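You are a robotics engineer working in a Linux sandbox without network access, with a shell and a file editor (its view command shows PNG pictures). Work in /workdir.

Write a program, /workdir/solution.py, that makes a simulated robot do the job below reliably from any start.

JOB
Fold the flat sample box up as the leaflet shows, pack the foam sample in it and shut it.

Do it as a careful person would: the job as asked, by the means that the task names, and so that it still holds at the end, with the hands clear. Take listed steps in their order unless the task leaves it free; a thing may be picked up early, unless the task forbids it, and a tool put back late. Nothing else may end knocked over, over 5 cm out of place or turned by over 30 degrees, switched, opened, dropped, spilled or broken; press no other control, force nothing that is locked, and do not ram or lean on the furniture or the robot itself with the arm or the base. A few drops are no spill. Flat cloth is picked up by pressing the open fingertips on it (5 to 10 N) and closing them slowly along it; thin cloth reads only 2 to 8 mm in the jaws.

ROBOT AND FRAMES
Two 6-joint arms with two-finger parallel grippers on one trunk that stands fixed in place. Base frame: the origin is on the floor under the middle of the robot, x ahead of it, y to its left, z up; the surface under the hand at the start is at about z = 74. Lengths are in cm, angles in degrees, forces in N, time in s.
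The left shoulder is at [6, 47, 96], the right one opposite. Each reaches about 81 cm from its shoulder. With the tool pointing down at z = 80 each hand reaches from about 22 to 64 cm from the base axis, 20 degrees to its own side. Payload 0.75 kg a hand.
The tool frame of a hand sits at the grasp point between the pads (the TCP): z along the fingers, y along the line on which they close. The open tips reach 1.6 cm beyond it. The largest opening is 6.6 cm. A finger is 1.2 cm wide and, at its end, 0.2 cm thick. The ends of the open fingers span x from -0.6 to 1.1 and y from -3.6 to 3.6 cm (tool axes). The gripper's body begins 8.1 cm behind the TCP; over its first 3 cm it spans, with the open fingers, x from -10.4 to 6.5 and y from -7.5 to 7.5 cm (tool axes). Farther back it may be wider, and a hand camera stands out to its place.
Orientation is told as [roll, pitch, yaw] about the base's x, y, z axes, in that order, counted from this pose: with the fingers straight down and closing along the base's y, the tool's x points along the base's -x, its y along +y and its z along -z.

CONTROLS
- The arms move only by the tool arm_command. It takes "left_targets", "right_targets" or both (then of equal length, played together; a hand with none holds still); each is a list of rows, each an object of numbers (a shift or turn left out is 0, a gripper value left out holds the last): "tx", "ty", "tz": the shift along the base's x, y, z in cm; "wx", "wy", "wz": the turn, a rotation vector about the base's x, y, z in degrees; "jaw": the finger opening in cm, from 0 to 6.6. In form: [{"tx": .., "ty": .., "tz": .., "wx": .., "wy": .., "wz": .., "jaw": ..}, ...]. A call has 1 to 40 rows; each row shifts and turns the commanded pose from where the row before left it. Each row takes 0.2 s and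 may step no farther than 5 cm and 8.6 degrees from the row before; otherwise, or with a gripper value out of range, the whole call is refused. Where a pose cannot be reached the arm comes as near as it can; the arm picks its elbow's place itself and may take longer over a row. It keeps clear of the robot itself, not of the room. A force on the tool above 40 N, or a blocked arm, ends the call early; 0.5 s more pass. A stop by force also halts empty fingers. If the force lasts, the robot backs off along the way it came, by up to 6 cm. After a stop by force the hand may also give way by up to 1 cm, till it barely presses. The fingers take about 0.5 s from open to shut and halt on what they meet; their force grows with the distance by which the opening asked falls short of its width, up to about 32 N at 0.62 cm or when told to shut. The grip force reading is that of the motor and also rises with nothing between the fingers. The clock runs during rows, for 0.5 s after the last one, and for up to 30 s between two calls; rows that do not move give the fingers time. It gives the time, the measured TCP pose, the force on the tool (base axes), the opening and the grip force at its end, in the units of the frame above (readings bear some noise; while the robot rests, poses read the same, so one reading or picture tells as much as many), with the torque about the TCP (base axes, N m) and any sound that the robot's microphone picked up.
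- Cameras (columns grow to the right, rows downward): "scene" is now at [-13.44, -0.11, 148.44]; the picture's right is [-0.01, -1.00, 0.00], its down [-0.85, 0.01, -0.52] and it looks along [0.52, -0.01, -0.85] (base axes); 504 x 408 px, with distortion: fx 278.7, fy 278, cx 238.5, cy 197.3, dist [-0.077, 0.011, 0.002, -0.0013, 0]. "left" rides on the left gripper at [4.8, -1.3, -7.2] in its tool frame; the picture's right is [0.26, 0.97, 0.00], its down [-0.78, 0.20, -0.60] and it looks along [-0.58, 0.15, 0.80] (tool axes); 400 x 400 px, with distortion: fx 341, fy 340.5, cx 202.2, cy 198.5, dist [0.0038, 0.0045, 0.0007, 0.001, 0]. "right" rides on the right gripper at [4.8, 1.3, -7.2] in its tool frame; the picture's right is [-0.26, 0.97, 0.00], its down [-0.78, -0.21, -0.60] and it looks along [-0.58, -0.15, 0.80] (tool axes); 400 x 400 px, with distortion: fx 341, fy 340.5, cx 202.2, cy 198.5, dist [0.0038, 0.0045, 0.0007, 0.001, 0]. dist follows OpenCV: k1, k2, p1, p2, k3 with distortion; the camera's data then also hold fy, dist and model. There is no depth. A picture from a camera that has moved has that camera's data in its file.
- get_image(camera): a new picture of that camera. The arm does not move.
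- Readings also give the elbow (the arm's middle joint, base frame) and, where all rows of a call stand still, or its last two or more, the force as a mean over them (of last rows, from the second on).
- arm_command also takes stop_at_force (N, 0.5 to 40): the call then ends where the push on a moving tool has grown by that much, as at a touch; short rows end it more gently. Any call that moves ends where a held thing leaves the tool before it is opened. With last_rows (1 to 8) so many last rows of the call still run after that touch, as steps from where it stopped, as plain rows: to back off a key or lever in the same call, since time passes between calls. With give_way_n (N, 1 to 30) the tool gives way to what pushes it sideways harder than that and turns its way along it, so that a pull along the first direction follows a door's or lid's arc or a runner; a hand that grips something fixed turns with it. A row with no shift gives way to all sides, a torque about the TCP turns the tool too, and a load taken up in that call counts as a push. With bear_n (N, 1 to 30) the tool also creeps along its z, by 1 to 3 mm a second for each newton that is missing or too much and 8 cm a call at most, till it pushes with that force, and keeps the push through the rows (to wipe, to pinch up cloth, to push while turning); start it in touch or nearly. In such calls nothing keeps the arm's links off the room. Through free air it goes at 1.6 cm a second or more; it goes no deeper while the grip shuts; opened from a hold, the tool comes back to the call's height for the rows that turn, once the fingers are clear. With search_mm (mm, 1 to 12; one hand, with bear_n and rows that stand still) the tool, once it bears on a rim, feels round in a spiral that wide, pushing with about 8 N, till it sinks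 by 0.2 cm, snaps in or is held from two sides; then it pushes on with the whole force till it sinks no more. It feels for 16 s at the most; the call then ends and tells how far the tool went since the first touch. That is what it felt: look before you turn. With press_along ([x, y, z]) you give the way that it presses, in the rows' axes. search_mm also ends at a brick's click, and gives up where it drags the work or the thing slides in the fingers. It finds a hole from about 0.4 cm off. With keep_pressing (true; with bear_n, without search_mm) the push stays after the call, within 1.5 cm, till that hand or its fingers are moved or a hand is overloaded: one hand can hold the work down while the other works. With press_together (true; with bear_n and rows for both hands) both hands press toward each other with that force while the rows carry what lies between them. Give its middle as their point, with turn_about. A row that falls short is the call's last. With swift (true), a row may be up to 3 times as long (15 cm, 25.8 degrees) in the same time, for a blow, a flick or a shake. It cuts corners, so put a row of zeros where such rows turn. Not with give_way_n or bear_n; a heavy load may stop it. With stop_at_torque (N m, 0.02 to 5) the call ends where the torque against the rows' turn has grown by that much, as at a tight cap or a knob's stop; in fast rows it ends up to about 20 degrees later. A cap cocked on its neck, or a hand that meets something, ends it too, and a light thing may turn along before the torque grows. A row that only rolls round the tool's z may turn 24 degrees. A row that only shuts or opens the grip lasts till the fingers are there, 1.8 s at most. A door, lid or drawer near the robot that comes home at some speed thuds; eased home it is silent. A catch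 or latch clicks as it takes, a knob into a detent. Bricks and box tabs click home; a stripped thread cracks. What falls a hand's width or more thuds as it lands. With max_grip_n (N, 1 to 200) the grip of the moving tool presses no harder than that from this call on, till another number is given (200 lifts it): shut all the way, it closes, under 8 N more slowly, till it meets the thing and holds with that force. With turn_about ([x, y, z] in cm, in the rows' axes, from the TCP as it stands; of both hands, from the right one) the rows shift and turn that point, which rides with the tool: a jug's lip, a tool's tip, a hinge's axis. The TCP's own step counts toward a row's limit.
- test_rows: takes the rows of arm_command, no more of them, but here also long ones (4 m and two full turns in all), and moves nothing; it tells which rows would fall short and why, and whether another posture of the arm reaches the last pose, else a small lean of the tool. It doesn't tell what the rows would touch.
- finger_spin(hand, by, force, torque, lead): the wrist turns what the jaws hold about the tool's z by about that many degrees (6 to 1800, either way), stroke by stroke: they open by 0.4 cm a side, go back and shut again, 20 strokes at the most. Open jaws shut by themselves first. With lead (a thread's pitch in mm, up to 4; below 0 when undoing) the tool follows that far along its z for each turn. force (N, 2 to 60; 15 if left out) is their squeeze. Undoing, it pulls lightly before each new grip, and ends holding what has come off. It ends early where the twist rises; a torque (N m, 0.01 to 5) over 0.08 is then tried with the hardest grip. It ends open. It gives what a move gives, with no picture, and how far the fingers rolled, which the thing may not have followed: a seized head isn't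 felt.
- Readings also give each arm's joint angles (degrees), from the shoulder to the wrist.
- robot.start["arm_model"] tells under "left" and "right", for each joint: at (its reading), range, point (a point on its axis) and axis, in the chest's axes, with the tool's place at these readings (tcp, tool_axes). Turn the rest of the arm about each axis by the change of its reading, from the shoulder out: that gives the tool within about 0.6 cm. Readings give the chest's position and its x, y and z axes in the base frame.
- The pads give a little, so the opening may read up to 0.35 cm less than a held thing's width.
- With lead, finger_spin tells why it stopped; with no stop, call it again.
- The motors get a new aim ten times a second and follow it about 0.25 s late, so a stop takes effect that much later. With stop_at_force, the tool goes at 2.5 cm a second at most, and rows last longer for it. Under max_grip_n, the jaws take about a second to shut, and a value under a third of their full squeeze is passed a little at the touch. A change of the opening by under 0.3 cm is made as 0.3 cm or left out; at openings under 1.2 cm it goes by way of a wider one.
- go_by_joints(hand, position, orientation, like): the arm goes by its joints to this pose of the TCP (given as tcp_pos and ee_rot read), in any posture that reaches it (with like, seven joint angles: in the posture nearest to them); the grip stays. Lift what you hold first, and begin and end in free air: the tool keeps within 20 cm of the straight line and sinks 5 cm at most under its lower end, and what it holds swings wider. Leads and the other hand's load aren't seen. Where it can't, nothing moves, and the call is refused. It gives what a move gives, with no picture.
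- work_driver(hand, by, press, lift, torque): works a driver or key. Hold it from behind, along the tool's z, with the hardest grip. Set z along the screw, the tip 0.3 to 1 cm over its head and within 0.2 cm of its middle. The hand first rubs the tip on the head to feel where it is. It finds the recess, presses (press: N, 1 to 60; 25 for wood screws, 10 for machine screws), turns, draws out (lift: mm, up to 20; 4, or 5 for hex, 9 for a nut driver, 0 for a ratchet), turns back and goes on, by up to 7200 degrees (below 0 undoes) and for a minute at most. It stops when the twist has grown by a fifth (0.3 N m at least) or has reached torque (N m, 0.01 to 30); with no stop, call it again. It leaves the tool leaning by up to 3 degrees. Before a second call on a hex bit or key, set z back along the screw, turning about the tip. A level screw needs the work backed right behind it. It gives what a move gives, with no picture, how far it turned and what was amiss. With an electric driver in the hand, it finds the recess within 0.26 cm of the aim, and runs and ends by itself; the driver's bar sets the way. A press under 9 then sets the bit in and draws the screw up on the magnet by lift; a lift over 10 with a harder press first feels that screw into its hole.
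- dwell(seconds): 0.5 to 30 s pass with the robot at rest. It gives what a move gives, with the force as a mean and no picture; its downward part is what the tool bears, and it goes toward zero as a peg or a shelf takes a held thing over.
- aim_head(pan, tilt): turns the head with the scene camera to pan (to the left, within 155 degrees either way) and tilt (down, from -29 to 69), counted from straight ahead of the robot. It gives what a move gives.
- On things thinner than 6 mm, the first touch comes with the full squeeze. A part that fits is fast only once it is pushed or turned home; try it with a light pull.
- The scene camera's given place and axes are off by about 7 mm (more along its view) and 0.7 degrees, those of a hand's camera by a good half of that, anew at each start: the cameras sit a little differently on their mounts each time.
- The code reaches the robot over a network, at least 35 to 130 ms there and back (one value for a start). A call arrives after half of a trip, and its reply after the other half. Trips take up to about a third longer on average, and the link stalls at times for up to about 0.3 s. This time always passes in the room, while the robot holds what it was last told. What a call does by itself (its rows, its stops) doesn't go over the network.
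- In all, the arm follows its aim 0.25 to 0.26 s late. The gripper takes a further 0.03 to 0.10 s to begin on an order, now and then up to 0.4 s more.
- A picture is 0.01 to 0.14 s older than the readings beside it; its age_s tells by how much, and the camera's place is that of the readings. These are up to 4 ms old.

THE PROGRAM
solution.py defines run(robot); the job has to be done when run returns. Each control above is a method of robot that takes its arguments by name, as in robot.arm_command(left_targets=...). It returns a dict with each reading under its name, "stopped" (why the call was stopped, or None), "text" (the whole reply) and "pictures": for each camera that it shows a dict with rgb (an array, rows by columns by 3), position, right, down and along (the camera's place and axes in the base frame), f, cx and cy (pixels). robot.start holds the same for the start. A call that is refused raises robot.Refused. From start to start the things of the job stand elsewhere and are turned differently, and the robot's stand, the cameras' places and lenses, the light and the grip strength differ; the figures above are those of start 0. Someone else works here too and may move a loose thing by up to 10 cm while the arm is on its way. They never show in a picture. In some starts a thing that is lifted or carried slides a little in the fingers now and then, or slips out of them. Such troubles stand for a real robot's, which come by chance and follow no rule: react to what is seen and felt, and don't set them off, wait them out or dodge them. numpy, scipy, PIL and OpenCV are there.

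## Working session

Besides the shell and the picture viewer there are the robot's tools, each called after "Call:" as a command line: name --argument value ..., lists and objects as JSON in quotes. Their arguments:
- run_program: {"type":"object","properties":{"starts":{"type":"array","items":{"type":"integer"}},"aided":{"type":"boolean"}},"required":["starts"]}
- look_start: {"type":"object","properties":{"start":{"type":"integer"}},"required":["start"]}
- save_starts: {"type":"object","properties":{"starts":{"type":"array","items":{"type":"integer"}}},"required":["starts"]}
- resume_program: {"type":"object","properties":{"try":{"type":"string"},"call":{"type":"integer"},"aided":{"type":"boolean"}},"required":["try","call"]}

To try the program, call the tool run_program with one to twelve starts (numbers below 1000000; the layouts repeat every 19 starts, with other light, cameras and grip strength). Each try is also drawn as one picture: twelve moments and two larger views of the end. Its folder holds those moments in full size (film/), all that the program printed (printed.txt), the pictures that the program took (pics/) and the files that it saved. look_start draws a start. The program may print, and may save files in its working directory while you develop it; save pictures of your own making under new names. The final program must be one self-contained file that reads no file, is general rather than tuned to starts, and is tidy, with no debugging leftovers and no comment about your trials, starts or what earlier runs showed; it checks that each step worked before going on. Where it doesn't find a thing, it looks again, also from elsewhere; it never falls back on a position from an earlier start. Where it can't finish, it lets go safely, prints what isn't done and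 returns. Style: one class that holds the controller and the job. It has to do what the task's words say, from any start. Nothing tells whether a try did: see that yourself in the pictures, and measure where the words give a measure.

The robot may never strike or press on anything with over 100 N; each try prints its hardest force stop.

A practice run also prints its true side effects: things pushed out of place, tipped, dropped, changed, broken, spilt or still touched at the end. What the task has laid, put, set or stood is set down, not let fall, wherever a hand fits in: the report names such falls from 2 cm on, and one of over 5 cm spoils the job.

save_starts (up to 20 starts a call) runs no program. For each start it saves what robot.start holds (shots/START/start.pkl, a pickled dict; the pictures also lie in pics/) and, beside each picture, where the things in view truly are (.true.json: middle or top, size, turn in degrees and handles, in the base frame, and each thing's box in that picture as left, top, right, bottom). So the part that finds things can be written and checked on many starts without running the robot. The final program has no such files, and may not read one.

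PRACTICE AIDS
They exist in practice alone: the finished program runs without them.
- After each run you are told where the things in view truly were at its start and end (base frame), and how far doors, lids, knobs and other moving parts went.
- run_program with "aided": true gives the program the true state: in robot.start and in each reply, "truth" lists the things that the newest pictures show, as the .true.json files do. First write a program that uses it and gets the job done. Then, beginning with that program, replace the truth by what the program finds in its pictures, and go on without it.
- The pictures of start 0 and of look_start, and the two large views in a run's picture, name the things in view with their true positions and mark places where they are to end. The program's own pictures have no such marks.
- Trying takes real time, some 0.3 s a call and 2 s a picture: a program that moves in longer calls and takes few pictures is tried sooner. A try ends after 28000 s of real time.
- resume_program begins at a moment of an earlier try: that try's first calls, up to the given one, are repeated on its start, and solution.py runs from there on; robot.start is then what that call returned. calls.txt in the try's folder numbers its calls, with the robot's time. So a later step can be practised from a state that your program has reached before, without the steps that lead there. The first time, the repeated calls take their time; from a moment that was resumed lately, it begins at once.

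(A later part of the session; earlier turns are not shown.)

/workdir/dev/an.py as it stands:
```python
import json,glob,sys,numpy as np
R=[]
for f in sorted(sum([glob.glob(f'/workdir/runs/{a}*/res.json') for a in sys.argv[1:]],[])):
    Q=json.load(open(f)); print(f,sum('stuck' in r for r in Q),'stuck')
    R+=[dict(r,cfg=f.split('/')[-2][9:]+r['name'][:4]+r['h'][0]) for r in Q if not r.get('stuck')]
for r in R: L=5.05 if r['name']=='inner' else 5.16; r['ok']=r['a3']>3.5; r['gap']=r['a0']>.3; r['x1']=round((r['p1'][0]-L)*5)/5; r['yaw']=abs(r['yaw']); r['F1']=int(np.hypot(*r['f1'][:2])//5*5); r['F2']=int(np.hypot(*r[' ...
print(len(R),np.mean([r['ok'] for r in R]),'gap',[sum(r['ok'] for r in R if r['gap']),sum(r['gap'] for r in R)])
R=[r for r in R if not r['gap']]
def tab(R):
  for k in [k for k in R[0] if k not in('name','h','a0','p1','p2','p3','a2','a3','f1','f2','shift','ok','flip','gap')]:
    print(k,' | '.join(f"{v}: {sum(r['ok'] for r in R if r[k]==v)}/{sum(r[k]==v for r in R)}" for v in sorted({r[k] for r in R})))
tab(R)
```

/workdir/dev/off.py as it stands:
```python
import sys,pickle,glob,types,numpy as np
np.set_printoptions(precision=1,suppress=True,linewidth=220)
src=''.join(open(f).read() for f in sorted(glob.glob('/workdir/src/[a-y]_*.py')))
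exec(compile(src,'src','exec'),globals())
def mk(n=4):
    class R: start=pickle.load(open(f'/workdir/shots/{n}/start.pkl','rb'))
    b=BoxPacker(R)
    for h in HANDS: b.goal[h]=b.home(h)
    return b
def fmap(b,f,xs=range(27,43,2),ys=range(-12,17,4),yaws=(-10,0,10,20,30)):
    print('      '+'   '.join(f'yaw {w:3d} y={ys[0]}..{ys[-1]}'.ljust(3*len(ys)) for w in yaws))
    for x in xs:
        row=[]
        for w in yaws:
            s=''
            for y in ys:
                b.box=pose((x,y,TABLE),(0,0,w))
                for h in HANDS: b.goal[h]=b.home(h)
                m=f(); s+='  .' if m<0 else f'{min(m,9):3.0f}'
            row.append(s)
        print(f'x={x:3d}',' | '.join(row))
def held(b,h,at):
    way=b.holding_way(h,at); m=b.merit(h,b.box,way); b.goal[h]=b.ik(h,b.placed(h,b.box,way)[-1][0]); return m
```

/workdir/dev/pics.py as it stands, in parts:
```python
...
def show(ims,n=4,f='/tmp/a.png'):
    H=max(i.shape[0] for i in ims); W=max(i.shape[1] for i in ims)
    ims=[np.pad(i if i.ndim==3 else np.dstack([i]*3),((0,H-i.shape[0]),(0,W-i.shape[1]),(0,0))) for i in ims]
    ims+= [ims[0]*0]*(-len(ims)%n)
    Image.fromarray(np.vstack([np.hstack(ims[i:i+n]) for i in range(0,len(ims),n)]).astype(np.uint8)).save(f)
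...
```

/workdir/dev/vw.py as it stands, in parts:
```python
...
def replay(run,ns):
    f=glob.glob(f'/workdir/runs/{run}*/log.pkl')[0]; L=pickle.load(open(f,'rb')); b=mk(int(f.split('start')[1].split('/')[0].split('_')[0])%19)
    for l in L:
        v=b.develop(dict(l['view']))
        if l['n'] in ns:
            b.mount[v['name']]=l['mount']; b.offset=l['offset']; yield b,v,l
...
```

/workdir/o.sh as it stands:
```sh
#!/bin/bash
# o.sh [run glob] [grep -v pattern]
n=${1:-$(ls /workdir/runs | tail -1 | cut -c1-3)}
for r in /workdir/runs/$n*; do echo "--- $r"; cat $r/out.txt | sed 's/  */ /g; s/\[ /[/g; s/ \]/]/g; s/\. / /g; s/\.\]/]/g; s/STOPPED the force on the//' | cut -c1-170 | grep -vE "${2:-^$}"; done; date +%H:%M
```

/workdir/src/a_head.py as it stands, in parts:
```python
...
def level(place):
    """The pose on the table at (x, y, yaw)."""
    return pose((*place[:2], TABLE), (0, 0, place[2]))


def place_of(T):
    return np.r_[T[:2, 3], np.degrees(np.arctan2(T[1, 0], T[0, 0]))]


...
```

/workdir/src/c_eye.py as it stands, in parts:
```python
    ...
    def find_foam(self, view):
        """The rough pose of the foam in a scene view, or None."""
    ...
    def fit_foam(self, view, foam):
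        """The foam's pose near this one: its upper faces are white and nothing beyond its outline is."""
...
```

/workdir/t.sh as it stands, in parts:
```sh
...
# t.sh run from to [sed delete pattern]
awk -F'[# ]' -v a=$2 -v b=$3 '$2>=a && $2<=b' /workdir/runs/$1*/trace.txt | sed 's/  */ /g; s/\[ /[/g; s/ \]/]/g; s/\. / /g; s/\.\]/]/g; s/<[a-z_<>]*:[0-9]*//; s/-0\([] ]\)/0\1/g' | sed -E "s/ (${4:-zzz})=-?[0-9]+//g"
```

View /workdir/start0/pics/000_scene.png

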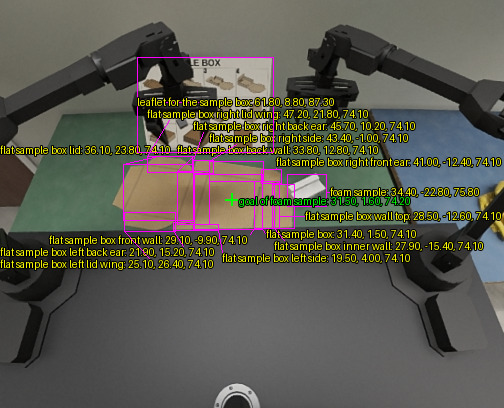

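```bash
cd /workdir; grep -h "==" runs/065*/out.txt; for s in 4 18 11; do echo "-- $s"; grep -E "raise_side:" runs/065_start$s/trace.txt | sed 's/  */ /g; s/\[ /[/g; s/ \]/]/g; s/<[a-z_<>]*:[0-9]*//' | cut -c1-170; done; ls runs | tail -12
```

```text
== get_ready call 0 t=0 cpu=1
== raise_sides call 41 t=104 cpu=19
== raise_sides2 call 87 t=206 cpu=26
== raise_sides3 call 102 t=244 cpu=28
== get_ready call 0 t=0 cpu=1
== raise_sides call 41 t=116 cpu=19
== raise_sides2 call 244 t=357 cpu=35
== raise_sides3 call 277 t=414 cpu=39
== get_ready call 0 t=0 cpu=1
== raise_sides call 40 t=107 cpu=19
== raise_sides2 call 45 t=124 cpu=22
== fold_ears call 252 t=425 cpu=43
== fold_front call 332 t=618 cpu=55
== fold_front2 call 519 t=841 cpu=71
== fold_front3 call 714 t=1070 cpu=87
== get_ready call 0 t=0 cpu=1
== raise_sides call 41 t=106 cpu=20
== fold_ears call 123 t=264 cpu=31
== fold_front call 217 t=483 cpu=43
== fold_front2 call 258 t=575 cpu=47
== fold_front3 call 270 t=598 cpu=49
-- 4
#52 pry:1137 l:[12.4 3.4 0.6] miss[0.2 -0.1 0.4] j6.61 [36.3 4.5 10.2] 
#56 pry:1141 l:[11.9 3.6 0.3] miss[-1.3 -0.6 0.1] j6.61 [36.3 4.5 10.2] 
#57 pry:1144 l:[11.6 3.9 0.4] miss[-1. -0.9 -0.3] j6.61 [36.1 4.6 11.3] fs=1
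#58 pry:1146 l:[9.4 3.3 3.2] miss[0.1 0. 0.2] j6.61 [36. 4.6 11.3] fs=7
#59 pry:1149 l:[12.6 3.3 3.7] miss[-0.1 -0. -0.2] j6.61 [36. 4.6 11.3] fs=7
#62 pry:1137 l:[12.5 7. 0.6] miss[0. -0.2 0.3] j6.61 [36. 4.7 11.5] fs=7
#64 pry:1141 l:[11.6 6.9 0.2] miss[-1.4 -0.5 0.1] j6.61 [35.9 4.7 12.] fs=7
#65 pry:1144 l:[11.4 7.1 0.5] miss[-1.2 -0.6 -0.5] j6.61 [35.8 4.8 12.6] fs=11
#66 pry:1146 l:[10. 7.1 3.4] miss[-0.5 -0.5 -0.1] j6.61 [35.8 4.8 12.6] fs=47
#67 pry:1149 l:[11.9 6.3 3.5] miss[0.5 0.6 -0.2] j6.61 [35.8 4.8 12.6] fs=19
#70 raise_side:1426 l:[12.3 4.3 1.1] miss[-0. 0.2 -0.1] j6.61 [35.8 4.8 12.6] fs=19
#71 raise_side:1427 l:[3.3 4.5 2.5] miss[-0.7 -0.1 -0.8] j6.61 [35.8 4.8 12.6] fs=144 ffe=-11 fbe=-11
#73 raise_side:1431 l:[7.9 4.3 7.3] miss[0.7 0.3 1.] j6.61 [35.8 4.8 12.6] fs=84 ffe=-2 fbe=-2
#97 pry:1137 r:[-12.6 -3.1 1.1] miss[0.1 -0.1 -0.1] j6.61 [41.9 1.7 6.] fs=84 ffe=-2 fbe=-2
#100 pry:1141 r:[-11.6 -3.1 0.3] miss[0.9 -0.1 0.1] j6.61 [41.9 1.7 6.] fs=84 ffe=-2 fbe=-2
#101 pry:1144 r:[-11.6 -3.1 0.3] miss[0.8 -0.1 -0.2] j6.61 [41.9 1.7 6.] fs=84 ffe=-2 fbe=-2
#102 pry:1146 r:[-9.9 -3.3 3.5] miss[0.1 0.1 -0.] j6.61 [42. 1.7 6.] fs=84 ffe=-2 fbe=-2
#103 pry:1149 r:[-12.6 -3. 3.5] miss[0.1 -0.3 -0.1] j6.61 [42. 1.7 6.] fs=84 ffe=-2 fbe=-2
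#106 pry:1137 r:[-12.4 -2.5 0.7] miss[-0.1 0.2 0.2] j6.61 [42. 1.7 6.] fs=84 ffe=-2 fbe=-2
#109 pry:1141 r:[-11.7 -2.2 0.1] miss[1.2 0.1 0.1] j6.61 [42. 1.7 6.] fs=84 ffe=-2 fbe=-2
#110 pry:1144 r:[-11.7 -2.2 0.2] miss[1.2 0. -0.2] j6.61 [42. 1.7 6.] fs=84 ffe=-2 fbe=-2
#111 pry:1146 r:[-10.7 -2.2 3.3] miss[1.1 0. 0.1] j6.61 [42.1 1.7 6.4] fs=84 ffe=-2 fbe=-2 ns=35
#112 pry:1149 r:[-11.4 -2.2 3.5] miss[-1.2 -0.2 -0.2] j6.61 [42.1 1.7 6.4] fs=84 ffe=-2 fbe=-2 ns=11
#115 raise_side:1426 r:[-12.3 -4.7 0.4] miss[-0. 0.2 0.1] j6.61 [42.1 1.7 6.4] fs=84 ffe=-2 fbe=-2 ns=11
#116 raise_side:1427 r:[-3. -4.2 2.4] miss[0.4 -0.3 -0.7] j6.61 [42.1 1.7 6.3] fs=84 ffe=-2 fbe=-2 ns=146 nfe=-13 nbe=-13
#118 raise_side:1431 r:[-8.5 -4.6 7.8] miss[-0.2 0.1 0.5] j6.61 [42.1 1.7 6.2] fs=84 ffe=-2 fbe=-2 ns=86 nfe=-12 nbe=-12
-- 18
#74 pry:1137 l:[-12.6 3.1 1.1] miss[0. 0.2 -0.] j6.61 [46.7 9.3 1.5] 
#77 pry:1141 l:[-11.8 3.2 0.3] miss[1. 0.1 -0.] j6.61 [46.7 9.3 1.7] 
#78 pry:1144 l:[-11.8 3.1 0.3] miss[1. 0.2 -0.1] j6.61 [46.7 9.3 1.5] 
#79 pry:1146 l:[-9.9 3.5 3.5] miss[0.1 -0.2 0.] j6.61 [47.2 9.4 0.3] ffe=1 nfe=1
#80 pry:1149 l:[-12.3 3.4 3.6] miss[-0.2 -0.1 -0.1] j6.61 [47.2 9.4 0.3] ffe=1 nfe=1
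#83 pry:1137 l:[-12.8 4.1 0.9] miss[0.3 0.2 0.1] j6.61 [47.2 9.4 0.3] ffe=1 nfe=1
#86 pry:1141 l:[-11.8 4. 0.2] miss[1.3 0.3 0.1] j6.61 [47.3 9.3 0.1] ffe=1 nfe=1
#87 pry:1144 l:[-11.6 3.9 0.2] miss[1.1 0.3 -0.1] j6.61 [47.4 9.3 -0.1] ffe=1 nfe=1
#88 pry:1146 l:[-10.4 4.3 2.9] miss[0.8 -0. 0.5] j6.61 [48.2 9.2 -2.8] tilt 6 front=6 back=-3 lid=-2 ffe=6 ns=12 nfe=6
#89 pry:1149 l:[-11.6 4. 3.9] miss[-1. 0.2 -0.5] j6.61 [48.3 9.2 -2.9] 
#92 pry:1137 l:[-12.4 3.4 1.1] miss[0.1 0.1 0.] j6.61 [48.3 9.2 -2.9] 
#94 pry:1141 l:[-11.5 3.3 0.5] miss[0.7 0.2 -0.] j6.61 [48.2 9.2 -2.9] 
#95 pry:1144 l:[-11.4 3.3 0.5] miss[0.6 0.2 -0.2] j6.61 [48.3 9.2 -2.9] 
#96 pry:1146 l:[-10. 3.6 3.5] miss[0.2 -0.1 0.1] j6.61 [48.3 9.3 -3.2] ffe=1
#97 pry:1149 l:[-12. 3.6 3.9] miss[-0.3 -0.1 -0.3] j6.61 [48.3 9.3 -3.2] ffe=1
#100 pry:1137 l:[-12.7 3.6 0.8] miss[0.1 0.1 0.2] j6.61 [48.3 9.3 -3.2] ffe=1
#102 pry:1141 l:[-11.8 3.6 0.3] miss[1. 0.1 0.] j6.61 [48.4 9.2 -3.6] ffe=1
#103 pry:1144 l:[-11.8 3.6 0.2] miss[1. 0.1 -0.1] j6.61 [48.4 9.2 -3.5] ffe=1
#104 pry:1146 l:[-10. 3.7 3.5] miss[0.2 0.1 0.] j6.61 [48.6 9.2 -4.2] ffe=1
#105 pry:1149 l:[-12.2 3.9 3.4] miss[-0.3 -0.2 0.1] j6.61 [48.6 9.2 -4.2] ffe=1
#108 pry:1137 l:[-12.9 5.1 1.3] miss[0.3 0.1 -0.1] j6.61 [48.6 9.2 -4.2] ffe=1
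#110 pry:1141 l:[-11.5 4.9 0.6] miss[1. 0.3 -0.1] j6.61 [48.9 9.1 -5.1] ffe=1
#111 pry:1144 l:[-11.3 4.9 0.5] miss[0.8 0.3 -0.1] j6.61 [49. 9. -5.7] ffe=1
#112 pry:1146 l:[-9.4 5.3 3.7] miss[-0.2 -0.1 0.1] j6.61 [49.4 9. -6.8] ffe=1
#113 pry:1149 l:[-12.3 5.2 3.9] miss[-0.2 0.1 -0.1] j6.61 [49.4 9. -6.8] ffe=1
#116 pry:1137 l:[-12.8 3.2 0.9] miss[0.3 0.1 0.1] j6.61 [49.4 9. -6.8] ffe=1
#120 pry:1141 l:[-11.9 3.1 0.3] miss[0.9 0. 0.1] j6.61 [49.4 9. -6.8] ffe=1
#121 pry:1144 l:[-11.9 3.1 0.3] miss[0.9 0.1 -0.2] j6.61 [49.4 8.9 -6.8] ffe=1
#122 pry:1146 l:[-10. 3.5 3.5] miss[0. -0.2 -0.1] j6.61 [49.6 8.9 -7.4] ffe=1
#123 pry:1149 l:[-12.5 3.2 3.7] miss[-0.1 0.1 -0.2] j6.61 [49.6 8.9 -7.4] ffe=1
#126 pry:1137 l:[-12.2 5.4 0.7] miss[-0.1 0.1 0.3] j6.61 [49.6 8.9 -7.4] ffe=1
#128 pry:1141 l:[-11.5 5.3 0.2] miss[0.9 0.1 0.1] j6.61 [49.6 8.9 -7.4] ffe=1
#129 pry:1144 l:[-11.4 5.3 0.2] miss[0.9 0.1 -0.1] j6.61 [49.6 8.9 -7.6] ffe=1
#130 pry:1146 l:[-9.8 5.5 3.3] miss[0.2 -0. 0.] j6.61 [49.6 8.9 -7.7] ffe=1
#131 pry:1149 l:[-12.1 5.5 3.4] miss[-0.2 -0. -0.] j6.61 [49.6 8.9 -7.7] ffe=1
#134 pry:1137 l:[-12.9 3.3 1.1] miss[0.3 -0.1 0.] j6.61 [49.6 8.9 -7.7] ffe=1
#136 pry:1141 l:[-11.3 3.1 0.4] miss[0.8 0. 0.] j6.61 [50. 8.8 -9.3] ffe=1
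#137 pry:1144 l:[-11.3 3.1 0.4] miss[0.8 0.1 -0.1] j6.61 [50.1 8.7 -9.5] ffe=1
#138 pry:1146 l:[-9.4 3.3 3.8] miss[-0.2 -0. -0.2] j6.61 [50.2 8.6 -10.2] ffe=1
#139 pry:1149 l:[-12.4 3.2 3.5] miss[-0.1 0. 0.1] j6.61 [50.2 8.6 -10.2] ffe=1
#142 pry:1137 l:[-12.6 6.8 1.] miss[0. -0.1 0.1] j6.61 [50.2 8.6 -10.2] ffe=1
#143 pry:1141 l:[-11.8 6.4 0.4] miss[0.9 0.1 -0.] j6.61 [50.2 8.6 -10.2] ffe=1
#144 pry:1144 l:[-11.8 6.5 0.3] miss[0.9 0.1 -0.1] j6.61 [50.3 8.6 -10.4] ffe=1
#145 pry:1146 l:[-10.1 6.6 3.6] miss[0.1 0.1 -0.1] j6.61 [50.4 8.6 -11.] ffe=1
#146 pry:1149 l:[-12.3 6.8 3.7] miss[-0.2 -0. -0.1] j6.61 [50.4 8.6 -11.] ffe=1
#149 pry:1137 l:[-12.7 2.4 0.9] miss[0.1 -0.1 0.3] j6.61 [50.4 8.6 -11.] ffe=1
#151 pry:1141 l:[-11.8 2. 0.5] miss[1. 0.1 0.] j6.61 [50.4 8.6 -11.1] ffe=1
#152 pry:1144 l:[-11.7 2. 0.5] miss[0.9 0.2 -0.2] j6.61 [50.5 8.5 -11.5] ffe=1
#153 pry:1146 l:[-10. 2.1 3.9] miss[0.2 0.1 -0.2] j6.61 [50.6 8.5 -11.7] ffe=1
#154 pry:1149 l:[-12.4 2.3 3.8] miss[-0.2 0.1 -0.1] j6.61 [50.6 8.5 -11.7] ffe=1
#157 pry:1137 l:[-12.5 5. 1.] miss[0.2 -0. 0.1] j6.61 [50.6 8.5 -11.7] ffe=1
#160 pry:1141 l:[-11.3 4.8 0.3] miss[1. 0. 0.1] j6.61 [50.6 8.4 -11.9] ffe=1
#161 pry:1144 l:[-11.1 4.8 0.2] miss[0.9 -0. -0.1] j6.61 [50.8 8.4 -12.5] ffe=1
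#162 pry:1146 l:[-9.1 5. 3.5] miss[-0.2 0. -0.] j6.61 [51.1 8.2 -13.7] ffe=1
#163 pry:1149 l:[-12.1 5. 3.6] miss[-0.2 0. -0.1] j6.61 [51.1 8.2 -13.7] ffe=1
#166 pry:1137 l:[-12.7 2.7 1.] miss[0.1 0. -0.1] j6.61 [51.1 8.2 -13.7] ffe=1
#170 pry:1141 l:[-11.9 2.6 0.3] miss[0.9 -0.1 0.] j6.61 [51.1 8.2 -13.7] ffe=1
#171 pry:1144 l:[-11.9 2.7 0.2] miss[0.9 -0.1 -0.1] j6.61 [51.1 8.2 -13.7] ffe=1
#172 pry:1146 l:[-10.9 2.7 3.] miss[0.9 -0.2 0.4] j6.61 [51.3 8.2 -14.4] ffe=1 ns=33
#173 pry:1149 l:[-11.5 2.9 3.9] miss[-1. 0.2 -0.5] j6.61 [51.3 8.2 -14.4] ffe=1 ns=13
#176 raise_side:1426 l:[-12.4 4.4 0.4] miss[0.1 0.1 0.] j6.61 [51.3 8.2 -14.4] ffe=1 ns=13
#177 raise_side:1427 l:[-3.2 4.1 2.4] miss[0.6 0.2 -0.7] j6.61 [51.3 8.2 -14.4] ffe=1 ns=146 nfe=-7 nbe=-5
#179 raise_side:1431 l:[-8.3 4.7 7.8] miss[-0.4 -0.1 0.5] j6.61 [51.3 8.2 -14.4] ffe=1 ns=86 nfe=-7 nbe=-7
#208 pry:1137 l:[12.2 3.1 1.1] miss[0.3 0.2 -0.] j6.57 [34.8 3.5 8.4] ffe=1 ns=86 nfe=-7 nbe=-7
#212 pry:1141 l:[11.9 3.5 0.3] miss[-1.3 -0.4 0.] j6.61 [34.8 3.6 8.4] ffe=1 ns=86 nfe=-7 nbe=-7
#213 pry:1144 l:[11.6 3.8 0.5] miss[-1.1 -0.7 -0.4] j6.61 [34.7 3.7 9.1] fs=3 ffe=1 ns=86 nfe=-7 nbe=-7
#214 pry:1146 l:[9.4 3.1 3.5] miss[0.1 0.2 0.] j6.57 [34.6 3.7 9.5] ffe=1 ns=86 nfe=-7 nbe=-7
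#215 pry:1149 l:[12.6 3.3 3.8] miss[-0. -0. -0.3] j6.57 [34.6 3.7 9.6] ffe=1 ns=86 nfe=-7 nbe=-7
#218 pry:1137 l:[12.7 6.8 0.7] miss[-0.1 -0.1 0.2] j6.57 [34.6 3.7 9.5] ffe=1 ns=86 nfe=-7 nbe=-7
#220 pry:1141 l:[11.6 7. 0.2] miss[-1.4 -0.5 0.] j6.61 [34.5 3.8 10.4] ffe=1 ns=86 nfe=-7 nbe=-7
#221 pry:1144 l:[11.3 7.3 0.4] miss[-1.1 -0.7 -0.3] j6.61 [34.3 3.8 11.] fs=2 ffe=1 ns=86 nfe=-7 nbe=-7
#222 pry:1146 l:[9.2 6.6 3.4] miss[0.1 0.1 0.] j6.57 [34.3 3.8 11.3] ffe=1 ns=86 nfe=-7 nbe=-7
#223 pry:1149 l:[12.5 6.9 3.7] miss[0.1 -0.1 -0.3] j6.57 [34.3 3.8 11.3] ffe=1 ns=86 nfe=-7 nbe=-7
#226 pry:1137 l:[12.3 3.3 1.1] miss[-0.1 0.2 0.1] j6.57 [34.3 3.8 11.2] ffe=1 ns=86 nfe=-7 nbe=-7
#230 pry:1141 l:[11.6 3.6 0.5] miss[-1.1 -0.3 0.] j6.61 [34.3 3.8 11.2] ffe=1 ns=86 nfe=-7 nbe=-7
#231 pry:1144 l:[11.4 3.8 0.6] miss[-0.8 -0.5 -0.3] j6.61 [34.3 3.8 11.3] fs=2 ffe=1 ns=86 nfe=-7 nbe=-7
#232 pry:1146 l:[9.5 3.4 3.5] miss[-0. 0.1 0.1] j6.57 [34.2 3.9 11.8] ffe=1 ns=86 nfe=-7 nbe=-7
#233 pry:1149 l:[12.4 3.4 4.] miss[-0.1 0.1 -0.4] j6.57 [34.2 3.9 11.8] ffe=1 ns=86 nfe=-7 nbe=-7
#236 pry:1137 l:[12.4 6.4 0.8] miss[0.1 -0.1 0.2] j6.57 [34.2 3.9 11.8] ffe=1 ns=86 nfe=-7 nbe=-7
#238 pry:1141 l:[11.9 6.6 0.3] miss[-1.3 -0.6 0.] j6.61 [34.2 3.9 11.8] ffe=1 ns=86 nfe=-7 nbe=-7
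#239 pry:1144 l:[11.6 6.9 0.6] miss[-0.9 -0.8 -0.4] j6.61 [34. 3.9 12.8] fs=4 ffe=1 ns=86 nfe=-7 nbe=-7
#240 pry:1146 l:[10.4 6.9 3.7] miss[-0.6 -0.8 -0.2] j6.61 [34. 3.9 13.1] fs=41 ffe=1 ns=86 nfe=-7 nbe=-7
#241 pry:1149 l:[11.7 5.8 3.5] miss[0.7 0.6 -0.] j6.57 [34. 3.9 13.1] fs=15 ffe=1 ns=86 nfe=-7 nbe=-7
#244 raise_side:1426 l:[12.2 4.5 0.7] miss[0. 0. 0.] j6.57 [34. 3.9 12.9] fs=15 ffe=1 ns=86 nfe=-7 nbe=-7
#245 raise_side:1427 l:[3.4 4.3 2.4] miss[-0.8 -0. -0.7] j6.61 [34. 3.9 12.9] fs=143 ffe=-8 fbe=-8 ns=86 nfe=-7 nbe=-7
#247 raise_side:1431 l:[7.9 4.6 7.4] miss[0.8 0.1 1.] j6.57 [34. 3.9 12.9] fs=85 ffe=-8 fbe=-8 ns=86 nfe=-7 nbe=-7
-- 11
064_start13
064_start18
064_start4
064_start9
065_start11
065_start13
065_start18
065_start4
066_start13
066_start18
066_start4
066_start9
```

```bash
cd /workdir; cat dev/y1.py | head -50; python3 dev/an.py 064 2>&1 | tail -20; cat dev/plan.py dev/pl.sh
```

```text
import json
def main(d):
    d.get_ready(); d.take_stock()
    rng=np.random.default_rng(int(abs(d.box[0,3])*1000)); res=[]
    here,shape=place_of(d.box),d.edge_points(np.eye(4),d.fold)[0][::3]
    opts={}
    for name,h,along,spot in itertools.product(SIDES,HANDS,(4.5,0),(5,12)):
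        way=d.prying_way(name,SIGN[h]*along)[:5]
        t=[(OTHER[h],d.holding_way(OTHER[h],(0,-SIGN[h]*spot)),[way])]
        r=d.rate(here,t,shape)
        if r>1.5 and d.foam_gap(d.foam,d.zone(here,t))>-.5 and r>opts.get((name,h),(0,))[0]: opts[name,h]=(r,SIGN[h]*along,t)
    d.p({k:v[0] for k,v in opts.items()})
    for (name,h),(r,along,t) in opts.items():
        d.hold(*t[0]); d.approach(h,t[0][2][0]); d.look(); G=d.box@inverse(d.true_box()); L=5.16
        for k in range(130//len(opts)):
            d.box=G@d.true_box(); F=d.crease(name,along+rng.uniform(-1,1))
            c=dict(tilt=rng.choice([0,4,9]),bite=rng.choice([.5,.8,1.1,1.5]),mode=rng.choice(['forced','nat.4','nat.8']),step=rng.choice([.1,.25,.8]),unload=rng.choice([0,1]),yaw=rng.choice([0,0,25]))
            def W(u,z): 
                T,j=d.chisel(0,0,c['tilt']); return (F@pose((u,0,z),(0,0,c['yaw']))@T,j)
            def at(): 
                T=inverse(d.box@F)@d.tool(h); s=-1 if d.flip[h] else 1
                return carry(T,TIP+(0,s*3.3,0))[::2]+(0,.08)
            try:
                d.go(h,[W(L+.8,.9),W(L+.8,.4)])
                a0=d.true_fold()[name]
                if a0>1.6:
                    d.go(h,[W(L+.8,1.5),W(L-1,1.5),W(L-1,-.4)]); d.dwell(1); d.go(h,[W(L-1,1),W(L+.8,1),W(L+.8,.4)]); a0=d.true_fold()[name]
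                d.pressing[h]=.4
                if c['mode']=='forced':
                    d.go(h,[W(L+.8,-.08),W(L-c['bite'],-.08)],.5); z=-.08
                else:
                    d.go(h,[W(L+.8,-.08)],.5); z=at()[1]-.08-float(c['mode'][3:]); del d.pressing[h]; d.pressing[h]=0
                    d.go(h,[W(L+.8,z),W(L-c['bite'],z)],.4)
                p1=at(); f1=d.reading[h+'_force']; d.pressing[h]=0
                if c['unload']:
                    d.go(h,[W(L-c['bite'],p1[1]-.08-.15)],.4)
                p2=at(); a2=d.true_fold()[name]
                d.go(h,[W(L-c['bite']-.05,p1[1]-.08+.9)],c['step']); p3=at(); a3=d.true_fold()[name]
                d.go(h,[W(L+.8,.9)]); del d.pressing[h]
            except Stuck as e:
                d.pressing.pop(h,None); res.append(dict(c,name=name,h=h,stuck=1)); d.go(h,[W(L+.8,1.5)]); continue
            res.append(dict(c,name=name,h=h,flip=d.flip[h],a0=a0,p1=list(p1),p2=list(p2),p3=list(p3),a2=a2,a3=a3,f1=f1,shift=list(place_of(inverse(d.box)@G@d.true_box()))))
            json.dump(res,open('res.json','w'),default=float)
        d.go(h,t[0][2][0][:1]); d.lift_off(OTHER[h]); d.go_home(h,OTHER[h]); d.look()
/workdir/runs/064_start13/res.json 0 stuck
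/workdir/runs/064_start18/res.json 3 stuck
/workdir/runs/064_start4/res.json 1 stuck
Traceback (most recent call last):
  File "/workdir/dev/an.py", line 6, in <module>
    for r in R: L=5.05 if r['name']=='inner' else 5.16; r['ok']=r['a3']>3.5; r['gap']=r['a0']>.3; r['x1']=round((r['p1'][0]-L)*5)/5; r['yaw']=abs(r['yaw']); r['F1']=int(np.hypot(*r['f1'][:2])//5*5); r['F2']=int(np.hypot(*r['f2'][:2])//4*4); r['kind']=r['name'][:4]+r['h'][0]
                                                                                                                                                                                                                             ~^^^^^^
KeyError: 'f2'
exec(open('/workdir/dev/pics.py').read())
import time
TB=[(44.5,8,0),(53,18,2),(47.5,16,0),(43,14,0),(53.5,4.5,0),(45,27,-1),(43.5,22,0),(46.5,25,3),(43,24.5,42.5),(50.5,12.5,-1),(48.5,25.5,0),(55.5,24.5,-1)]
def setup(n,cls=BoxPacker):
    class R: start=pickle.load(open(f'/workdir/shots/{n}/start.pkl','rb'))
    b=cls(R)
    for h in HANDS: b.goal[h]=b.home(h)
    b.box,L,b.foam=truths(n)
    v=b.develop(dict(R.start['pictures']['scene'],name='scene'))
    t,l=b.find_table(v)
    b.table=level(TB[n]) if n<12 else t
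    b.leaflet=L if L is not None else (l if l is not None else b.table@level((8,5,0))@pose((0,0,-TABLE)))
    return b
class Sim(BoxPacker):
    """No robot: motions only check their ways."""
    notes=None
    def say(s,*a): print('   ',*a)
    def play(s,h,steps,**o):
        q=np.array([p for p,_ in steps]); lw=s.leeway(h,q); rm=min(s.room(h,p,j) for p,j in steps)
        if lw<1 or rm<0.5:
            import inspect
            s.say('!!',h,f'leeway {lw:.0f} room {rm:.1f}',[f.function+':'+str(f.lineno) for f in inspect.stack(0)[1:6] if f.function not in('move','go')])
        s.goal[h],s.jaw[h]=steps[-1]; s.q[h]=s.goal[h]; s.rows=getattr(s,'rows',0)+len(steps)
        s.reading=dict(s.reading); s.reading[h+'_opening']=4 if o.get('max_grip_n')==4 else .6
    def dwell(s,t): pass
    def look(s,free=None,hand=None):
        if hand: s.fold[list(free)[0]]=18
        for k in free or {}:
            if 'wing' in k and s.fold[k]>50: s.fold[k]=90
    def take_stock(s,free=None): pass
    def snap(s,c): return None
    def foam_stayed(s): return True
    def fit_foam(s,v,f): return f
    def drag(s,place,*a,**k):
        super().drag(place,*a,**k); s.say('drag to',place,'got',place_of(s.box))
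    def carry_foam(s,t,*a,**k):
        f=s.foam; super().carry_foam(t,*a,**k); s.say('foam',place_of(f),'->',place_of(s.foam))
    def arrange(s,o,*a,**k):
        t=time.process_time(); r=super().arrange(o,*a,**k)
        s.say('arranged',r,place_of(s.box),f'rate {s.rate(place_of(s.box),o[r],s.edge_points(np.eye(4),s.fold)[0][::3]):.1f} {time.process_time()-t:.0f}s'); return r
    def let_go(s):
        import traceback; s.say(traceback.format_exc()[-500:]); raise SystemExit
if __name__=='__main__':
  for n in map(int,sys.argv[1:]):
    b=setup(n,Sim); print(n,place_of(b.box),'table',place_of(b.table),'leaflet',place_of(b.leaflet),'foam',place_of(b.foam),flush=True)
    try:
        for st in (b.raise_sides,b.fold_ears,b.fold_front,b.prepare_lid,b.pack_foam,b.shut_lid): st()
        print('    rows',b.rows)
    except Stuck as e:
        import traceback; print('    STUCK',st.__name__,e,[f'{f.name}:{f.lineno}' for f in traceback.extract_tb(e.__traceback__)])
#!/bin/bash
cd /workdir; a=(); b=(); i=0; for n in ${@:-$(seq 0 18)}; do if ((i++%2)); then a+=($n); else b+=($n); fi; done
python3 dev/plan.py ${a[@]} > /tmp/o1.txt 2>&1 &  python3 dev/plan.py ${b[@]} > /tmp/o2.txt 2>&1; wait
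cat /tmp/o2.txt /tmp/o1.txt | sed 's/  */ /g; s/\[ /[/g; s/ \]/]/g; s/\. / /g; s/\.\]/]/g' | cut -c1-200 > /tmp/o.txt
awk '/^[0-9]/{printf "%s\n%s:",(NR>1?" drags " d " foams " f:""),$1; d=0;f=0; next} /drag to/{d++} /^ foam/{f++} /STUCK|!!|rows|Error/{printf "%s",$0} END{print " drags " d " foams " f}' /tmp/o.txt
```

```bash
cd /workdir; cat > /tmp/a64.py <<'E'
import json,glob,sys,numpy as np
R=[]
for f in sorted(glob.glob('/workdir/runs/064*/res.json')):
    Q=json.load(open(f))
    R+=[dict(r,cfg=f.split('/')[-2][9:]+r['name'][:4]+r['h'][0]) for r in Q]
for r in R: r['ok']=r.get('a3',0)>3.5; r['st']='stuck' in r
for side in ('far side','near side'):
    S=[r for r in R if r['name']==side and r.get('a0',0)<.3]; print(side,len(S),'gap',[(sum(r['ok'] for r in R if r['name']==side and r.get('a0',0)>=.3)),sum(1 for r in R if r['name']==side and r.get('a0',0)>=.3)])
    for k in ('cfg','tilt','bite','mode','step','unload','yaw'):
        print(' ',k,' | '.join(f"{v}: {sum(r['ok'] for r in S if r[k]==v)}/{sum(r[k]==v for r in S)}({sum(r['st'] for r in S if r[k]==v)})" for v in sorted({r[k] for r in S})))
    T=[r for r in S if r['bite']>=1.1 and r['tilt']>0]
    print('  sub',len(T))
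    for k in ('cfg','tilt','bite','mode','step','unload','yaw'):
        print('   ',k,' | '.join(f"{v}: {sum(r['ok'] for r in T if r[k]==v)}/{sum(r[k]==v for r in T)}" for v in sorted({r[k] for r in T})))
E
python3 /tmp/a64.py; ./o.sh 066_start18 | head; python3 dev/vw.py 2>&1 | tail -3; cat dev/vw.py
```

```text
far side 43 gap [47, 48]
  cfg 13far l: 7/19(0) | 4far l: 12/24(1)
  tilt 0.0: 0/10(1) | 4.0: 11/17(0) | 9.0: 8/16(0)
  bite 0.5: 3/10(0) | 0.8: 5/11(0) | 1.1: 4/12(1) | 1.5: 7/10(0)
  mode forced: 11/21(1) | nat.4: 3/12(0) | nat.8: 5/10(0)
  step 0.1: 4/8(0) | 0.25: 6/15(0) | 0.8: 9/20(1)
  unload 0.0: 7/17(1) | 1.0: 12/26(0)
  yaw 0.0: 11/31(0) | 25.0: 8/12(1)
  sub 17
    cfg 13far l: 6/10 | 4far l: 5/7
    tilt 4.0: 7/10 | 9.0: 4/7
    bite 1.1: 4/10 | 1.5: 7/7
    mode forced: 7/7 | nat.4: 1/6 | nat.8: 3/4
    step 0.1: 2/3 | 0.25: 3/6 | 0.8: 6/8
    unload 0.0: 2/6 | 1.0: 9/11
    yaw 0.0: 4/10 | 25.0: 7/7
near side 28 gap [13, 37]
  cfg 18nearl: 4/28(3)
  tilt 0.0: 0/8(0) | 4.0: 1/10(1) | 9.0: 3/10(2)
  bite 0.5: 0/6(1) | 0.8: 2/8(0) | 1.1: 2/5(0) | 1.5: 0/9(2)
  mode forced: 0/10(0) | nat.4: 1/11(0) | nat.8: 3/7(3)
  step 0.1: 1/6(0) | 0.25: 1/15(3) | 0.8: 2/7(0)
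  unload 0.0: 3/12(2) | 1.0: 1/16(1)
  yaw 0.0: 3/14(1) | 25.0: 1/14(2)
  sub 10
    cfg 18nearl: 2/10
    tilt 4.0: 0/4 | 9.0: 2/6
    bite 1.1: 2/4 | 1.5: 0/6
    mode forced: 0/3 | nat.4: 0/3 | nat.8: 2/4
    step 0.1: 1/3 | 0.25: 1/6 | 0.8: 0/1
    unload 0.0: 2/4 | 1.0: 0/6
    yaw 0.0: 2/5 | 25.0: 0/5
--- /workdir/runs/066_start18
== get_ready call 0 t=0 cpu=1
 #6 look 271/5 [45.2 9.2 2.3] err[-1.4 0.1 0.6]
 foam [49 -20.2 -80.3] true [50 -20.4 99]
 #23 look 271/7 [46.6 8.8 1.4] err[-0 -0.2 -0.3]
 #24 look 271/4 [46.6 8.8 1.5] err[-0 -0.2 -0.2]
 #40 look 271/5 [46.6 8.8 1.6] err[0 -0.3 -0.1]
 sightings [7, 7] cost 22 [-0.4 -0.3 0.3 2.4 -0.7 0.3] [1.1 0.2 0.1 -3.8 -0.2 4.4] table [57 10.5 -1] leaflet [65.5 2.5 4]
 #41 look 271/5 [46.6 8.8 1.6] err[-0 -0.3 -0.1]
 #42 look 271/6 [46.6 8.8 1.6] err[0 -0.3 -0.2]
    ~~~~^^^^^^^
  File "<string>", line 25, in show
ValueError: max() iterable argument is empty
exec(open('/workdir/dev/pics.py').read())
def replay(run,ns):
    f=glob.glob(f'/workdir/runs/{run}*/log.pkl')[0]; L=pickle.load(open(f,'rb')); b=mk(int(f.split('start')[1].split('/')[0].split('_')[0])%19)
    for l in L:
        v=b.develop(dict(l['view']))
        if l['n'] in ns:
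            b.mount[v['name']]=l['mount']; b.offset=l['offset']; yield b,v,l
if __name__=='__main__':
    ims=[]
    for a in sys.argv[1:]:
        run,ns=a.split(':'); raw=ns.endswith('r')
        for b,v,l in replay(run,eval('['+ns.rstrip('r')+']')):
            box,fold=l.get('fit',(l['box'],l['fold']))
            ims.append(v['rgb'] if v['name']!='scene' else overlay(b,v,l['eye'],box,fold,4,raw=raw))
    show(ims,2)
```

```bash
cd /workdir; cat dev/pics.py; cat > /tmp/f18.py <<'E'
exec(open('/workdir/dev/vw.py').read().split("if __name__")[0])
ims=[]
for b,v,l in replay('066_start18',range(41,48)):
    print(l['n'],v['name'],l['foam'] is not None and place_of(l['foam']))
    if l['n']>42:
        b.box=l['box']; b.table=level((57,10.5,-1)); b.leaflet=level((65.5,2.5,4))
        r=b.find_foam(v) if v['name']=='scene' else b.fit_foam(v,l['foam'])
        print('  ->',r is not None and place_of(r)); ims.append(v['rgb'])
show(ims,2)
E
python3 /tmp/f18.py
```

```text
exec(open('/workdir/dev/off.py').read())
import json,os
from PIL import Image
def allviews(cams=('scene',)):
    out=[]
    for n in list(range(19))+list(range(100,140)):
        b=mk(n)
        for c in cams:
            v=dict(b.robot.start['pictures'][c],name=c)
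            if c in HANDS: v['q']=b.q[c].copy(); v['jaw']=OPEN
            T={}
            for cc in ('scene','left','right'):
                T.update({t['name'].replace('flat sample box ',''):t for t in json.load(open(f'/workdir/shots/{n}/pics/000_{cc}.true.json'))['things']})
            out.append((n,b,v,T))
    return out
def homeviews():
    out=[]
    for f in sorted(glob.glob('/workdir/runs/060*/log.pkl')):
        l=pickle.load(open(f,'rb'))[0]; n=int(f[-10:-8]); b=mk(n%19)
        T={t['name'].replace('flat sample box ',''):t for cc in ('scene','left','right') for t in json.load(open(f'/workdir/shots/{n%19}/pics/000_{cc}.true.json'))['things']}
        out.append((n,b,l['view'],T))
    return out
def tbox(T): t=T['flat sample box']; return pose((*t['centre'][:2],TABLE),(0,0,t['yaw']))
def show(ims,n=4,f='/tmp/a.png'):
    H=max(i.shape[0] for i in ims); W=max(i.shape[1] for i in ims)
    ims=[np.pad(i if i.ndim==3 else np.dstack([i]*3),((0,H-i.shape[0]),(0,W-i.shape[1]),(0,0))) for i in ims]
    ims+= [ims[0]*0]*(-len(ims)%n)
    Image.fromarray(np.vstack([np.hstack(ims[i:i+n]) for i in range(0,len(ims),n)]).astype(np.uint8)).save(f)
LAY={}
for f in glob.glob('/workdir/shots/*/pics/*.true.json'):
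    LAY.setdefault(int(f.split('/')[3])%19,{}).update({t['name']:t for t in json.load(open(f))['things']})
for f in glob.glob('/workdir/runs/060*/log.pkl'):
    LAY[int(f[-10:-8])%19].update(pickle.load(open(f,'rb'))[0]['T'])
def truths(n):
    T=LAY[n%19]; L=T.get('leaflet for the sample box'); f=T['foam sample']
    return tbox(T), L and level((*L['centre'][:2],L['yaw']+90))@pose((-9.65,0,0)), level((*f['centre'][:2],f['yaw']))
pl=lambda T:np.r_[T[:2,3],turn_of(T)[2]] if T is not None else np.full(3,np.nan)
def dpl(A,B):
    d=pl(A)-pl(B); d[2]=(d[2]+180)%360-180; return d
def draw(b,im,v,eye,P,c,k=1):
    P=np.concatenate([np.linspace(a,b,20) for a,b in zip(P,np.roll(P,-1,0))])
    for p in b.project(v,eye,P):
        if np.isfinite(p).all(): cv2.circle(im,tuple(np.int32(p)),k,c,-1)
def overlay(b,v,eye,box,fold,k=5,spread=.35,raw=False):
    P=b.edge_points(box,fold)[0]; px=b.project(v,eye,P); w=np.zeros(len(P)); i,_,lk=b.profiles(v,eye,box,fold,(-spread,0,spread)); w[i]=lk.max(1)
    lo=np.maximum(np.nanmin(px,0)-10,0).astype(int); hi=(np.nanmax(px,0)+10).astype(int)
    im=cv2.resize(v['rgb'][lo[1]:hi[1],lo[0]:hi[0]],None,fx=k,fy=k,interpolation=cv2.INTER_CUBIC)
    if not raw:
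      for p,e in zip(px,w):
        if e!=0 and np.isfinite(p).all(): cv2.circle(im,tuple(np.int32((p-lo+.5)*k)),1 if k<5 else 2,(0,0,255) if e>.15 else (255,0,0) if e<-.15 else (255,255,0),-1)
    return im
41 scene [ 50.  -20.6 -80.6]
42 scene [ 50.  -20.7 -81. ]
44 scene [ 50.  -20.7 -81. ]
  -> [ 45.  -21.7 -80.3]
47 scene [ 50.  -20.7 -81. ]
  -> [ 41.2 -22.7 -90.8]
```

View /tmp/a.png

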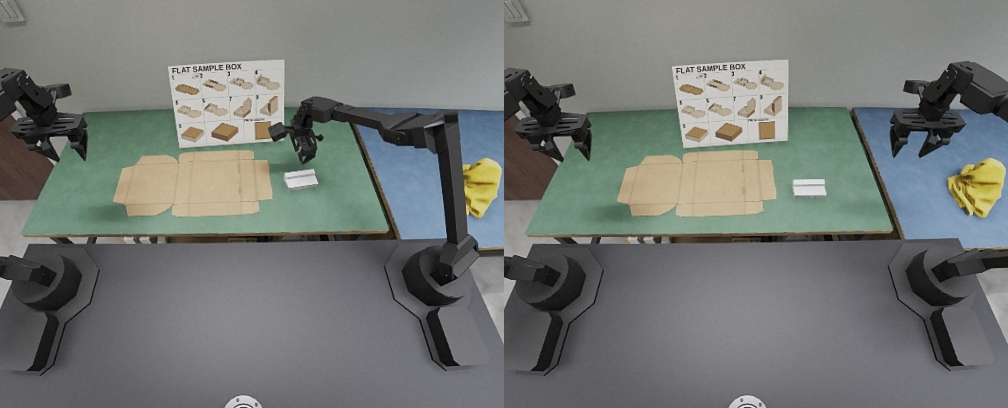

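```bash
cd /workdir; python3 - <<'E'
import pickle,numpy as np
L=pickle.load(open('runs/066_start18/log.pkl','rb'))
for l in L:
    if 39<l['n']<60: print(l['n'],l['view']['name'],l['truth'][2][:2,3],'foam sample' in l['fresh'])
E
./o.sh 066_start18 | sed -n 10,20p;  ./o.sh 065_start18 | grep -B3 -A6 "not where"
```

```text
40 scene [ 50.  -20.4] True
41 scene [ 50.  -20.4] True
42 scene [ 50.  -20.4] True
44 scene [ 45.  -21.4] True
47 scene [ 41.1 -22.3] True
49 scene [ 41.1 -22.3] True
57 scene [ 41.1 -22.3] True
58 right [ 41.1 -22.3] True
 #42 look 271/6 [46.6 8.8 1.6] err[0 -0.3 -0.2]
 carry foam [50 -20.7 -81]
 LET GO <run_path>.Stuck: the foam is not where it was
 #47 look 271/5 [46.6 8.8 1.6] err[-0 -0.3 -0.2]
 arranged (0, 2) 0s
 #49 look 245/14 [46.6 8.8 1.6] err[-0 -0.3 -0.3]
 #58 look 232/28 [46.6 8.7 1.6] err[-0 -0.3 0]
 #164 look 271/4 [46.7 8.7 1.8] err[-0 -0.3 -0.2]
 #165 look 271/4 [46.7 8.7 1.8] err[-0 -0.3 -0.2]
 arranged (-4.5, 5) 0s
 #167 look 251/7 [46.7 8.7 1.8] err[-0 -0.3 -0.1]
== raise_sides call 40 t=107 cpu=19
 #41 look 271/3 [46.6 8.8 1.6] err[-0 -0.3 -0.1] fs=1(0) ns=-1(0)
 carry foam [50 -20.7 -81]
 LET GO <run_path>.Stuck: the foam is not where it was
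== raise_sides2 call 45 t=124 cpu=22
 #46 look 271/5 [46.6 8.8 1.6] err[-0 -0.3 -0.1] fs=1(0) ns=-1(0)
 carry foam [43.8 -22.7 -79.9]
 #63 look 271/4 [46.6 8.8 1.6] err[-0 -0.3 -0.1]
 to [56 -32.2 -89.3]
 arranged ('near side', 'left', 4.5, 12) 2s
```

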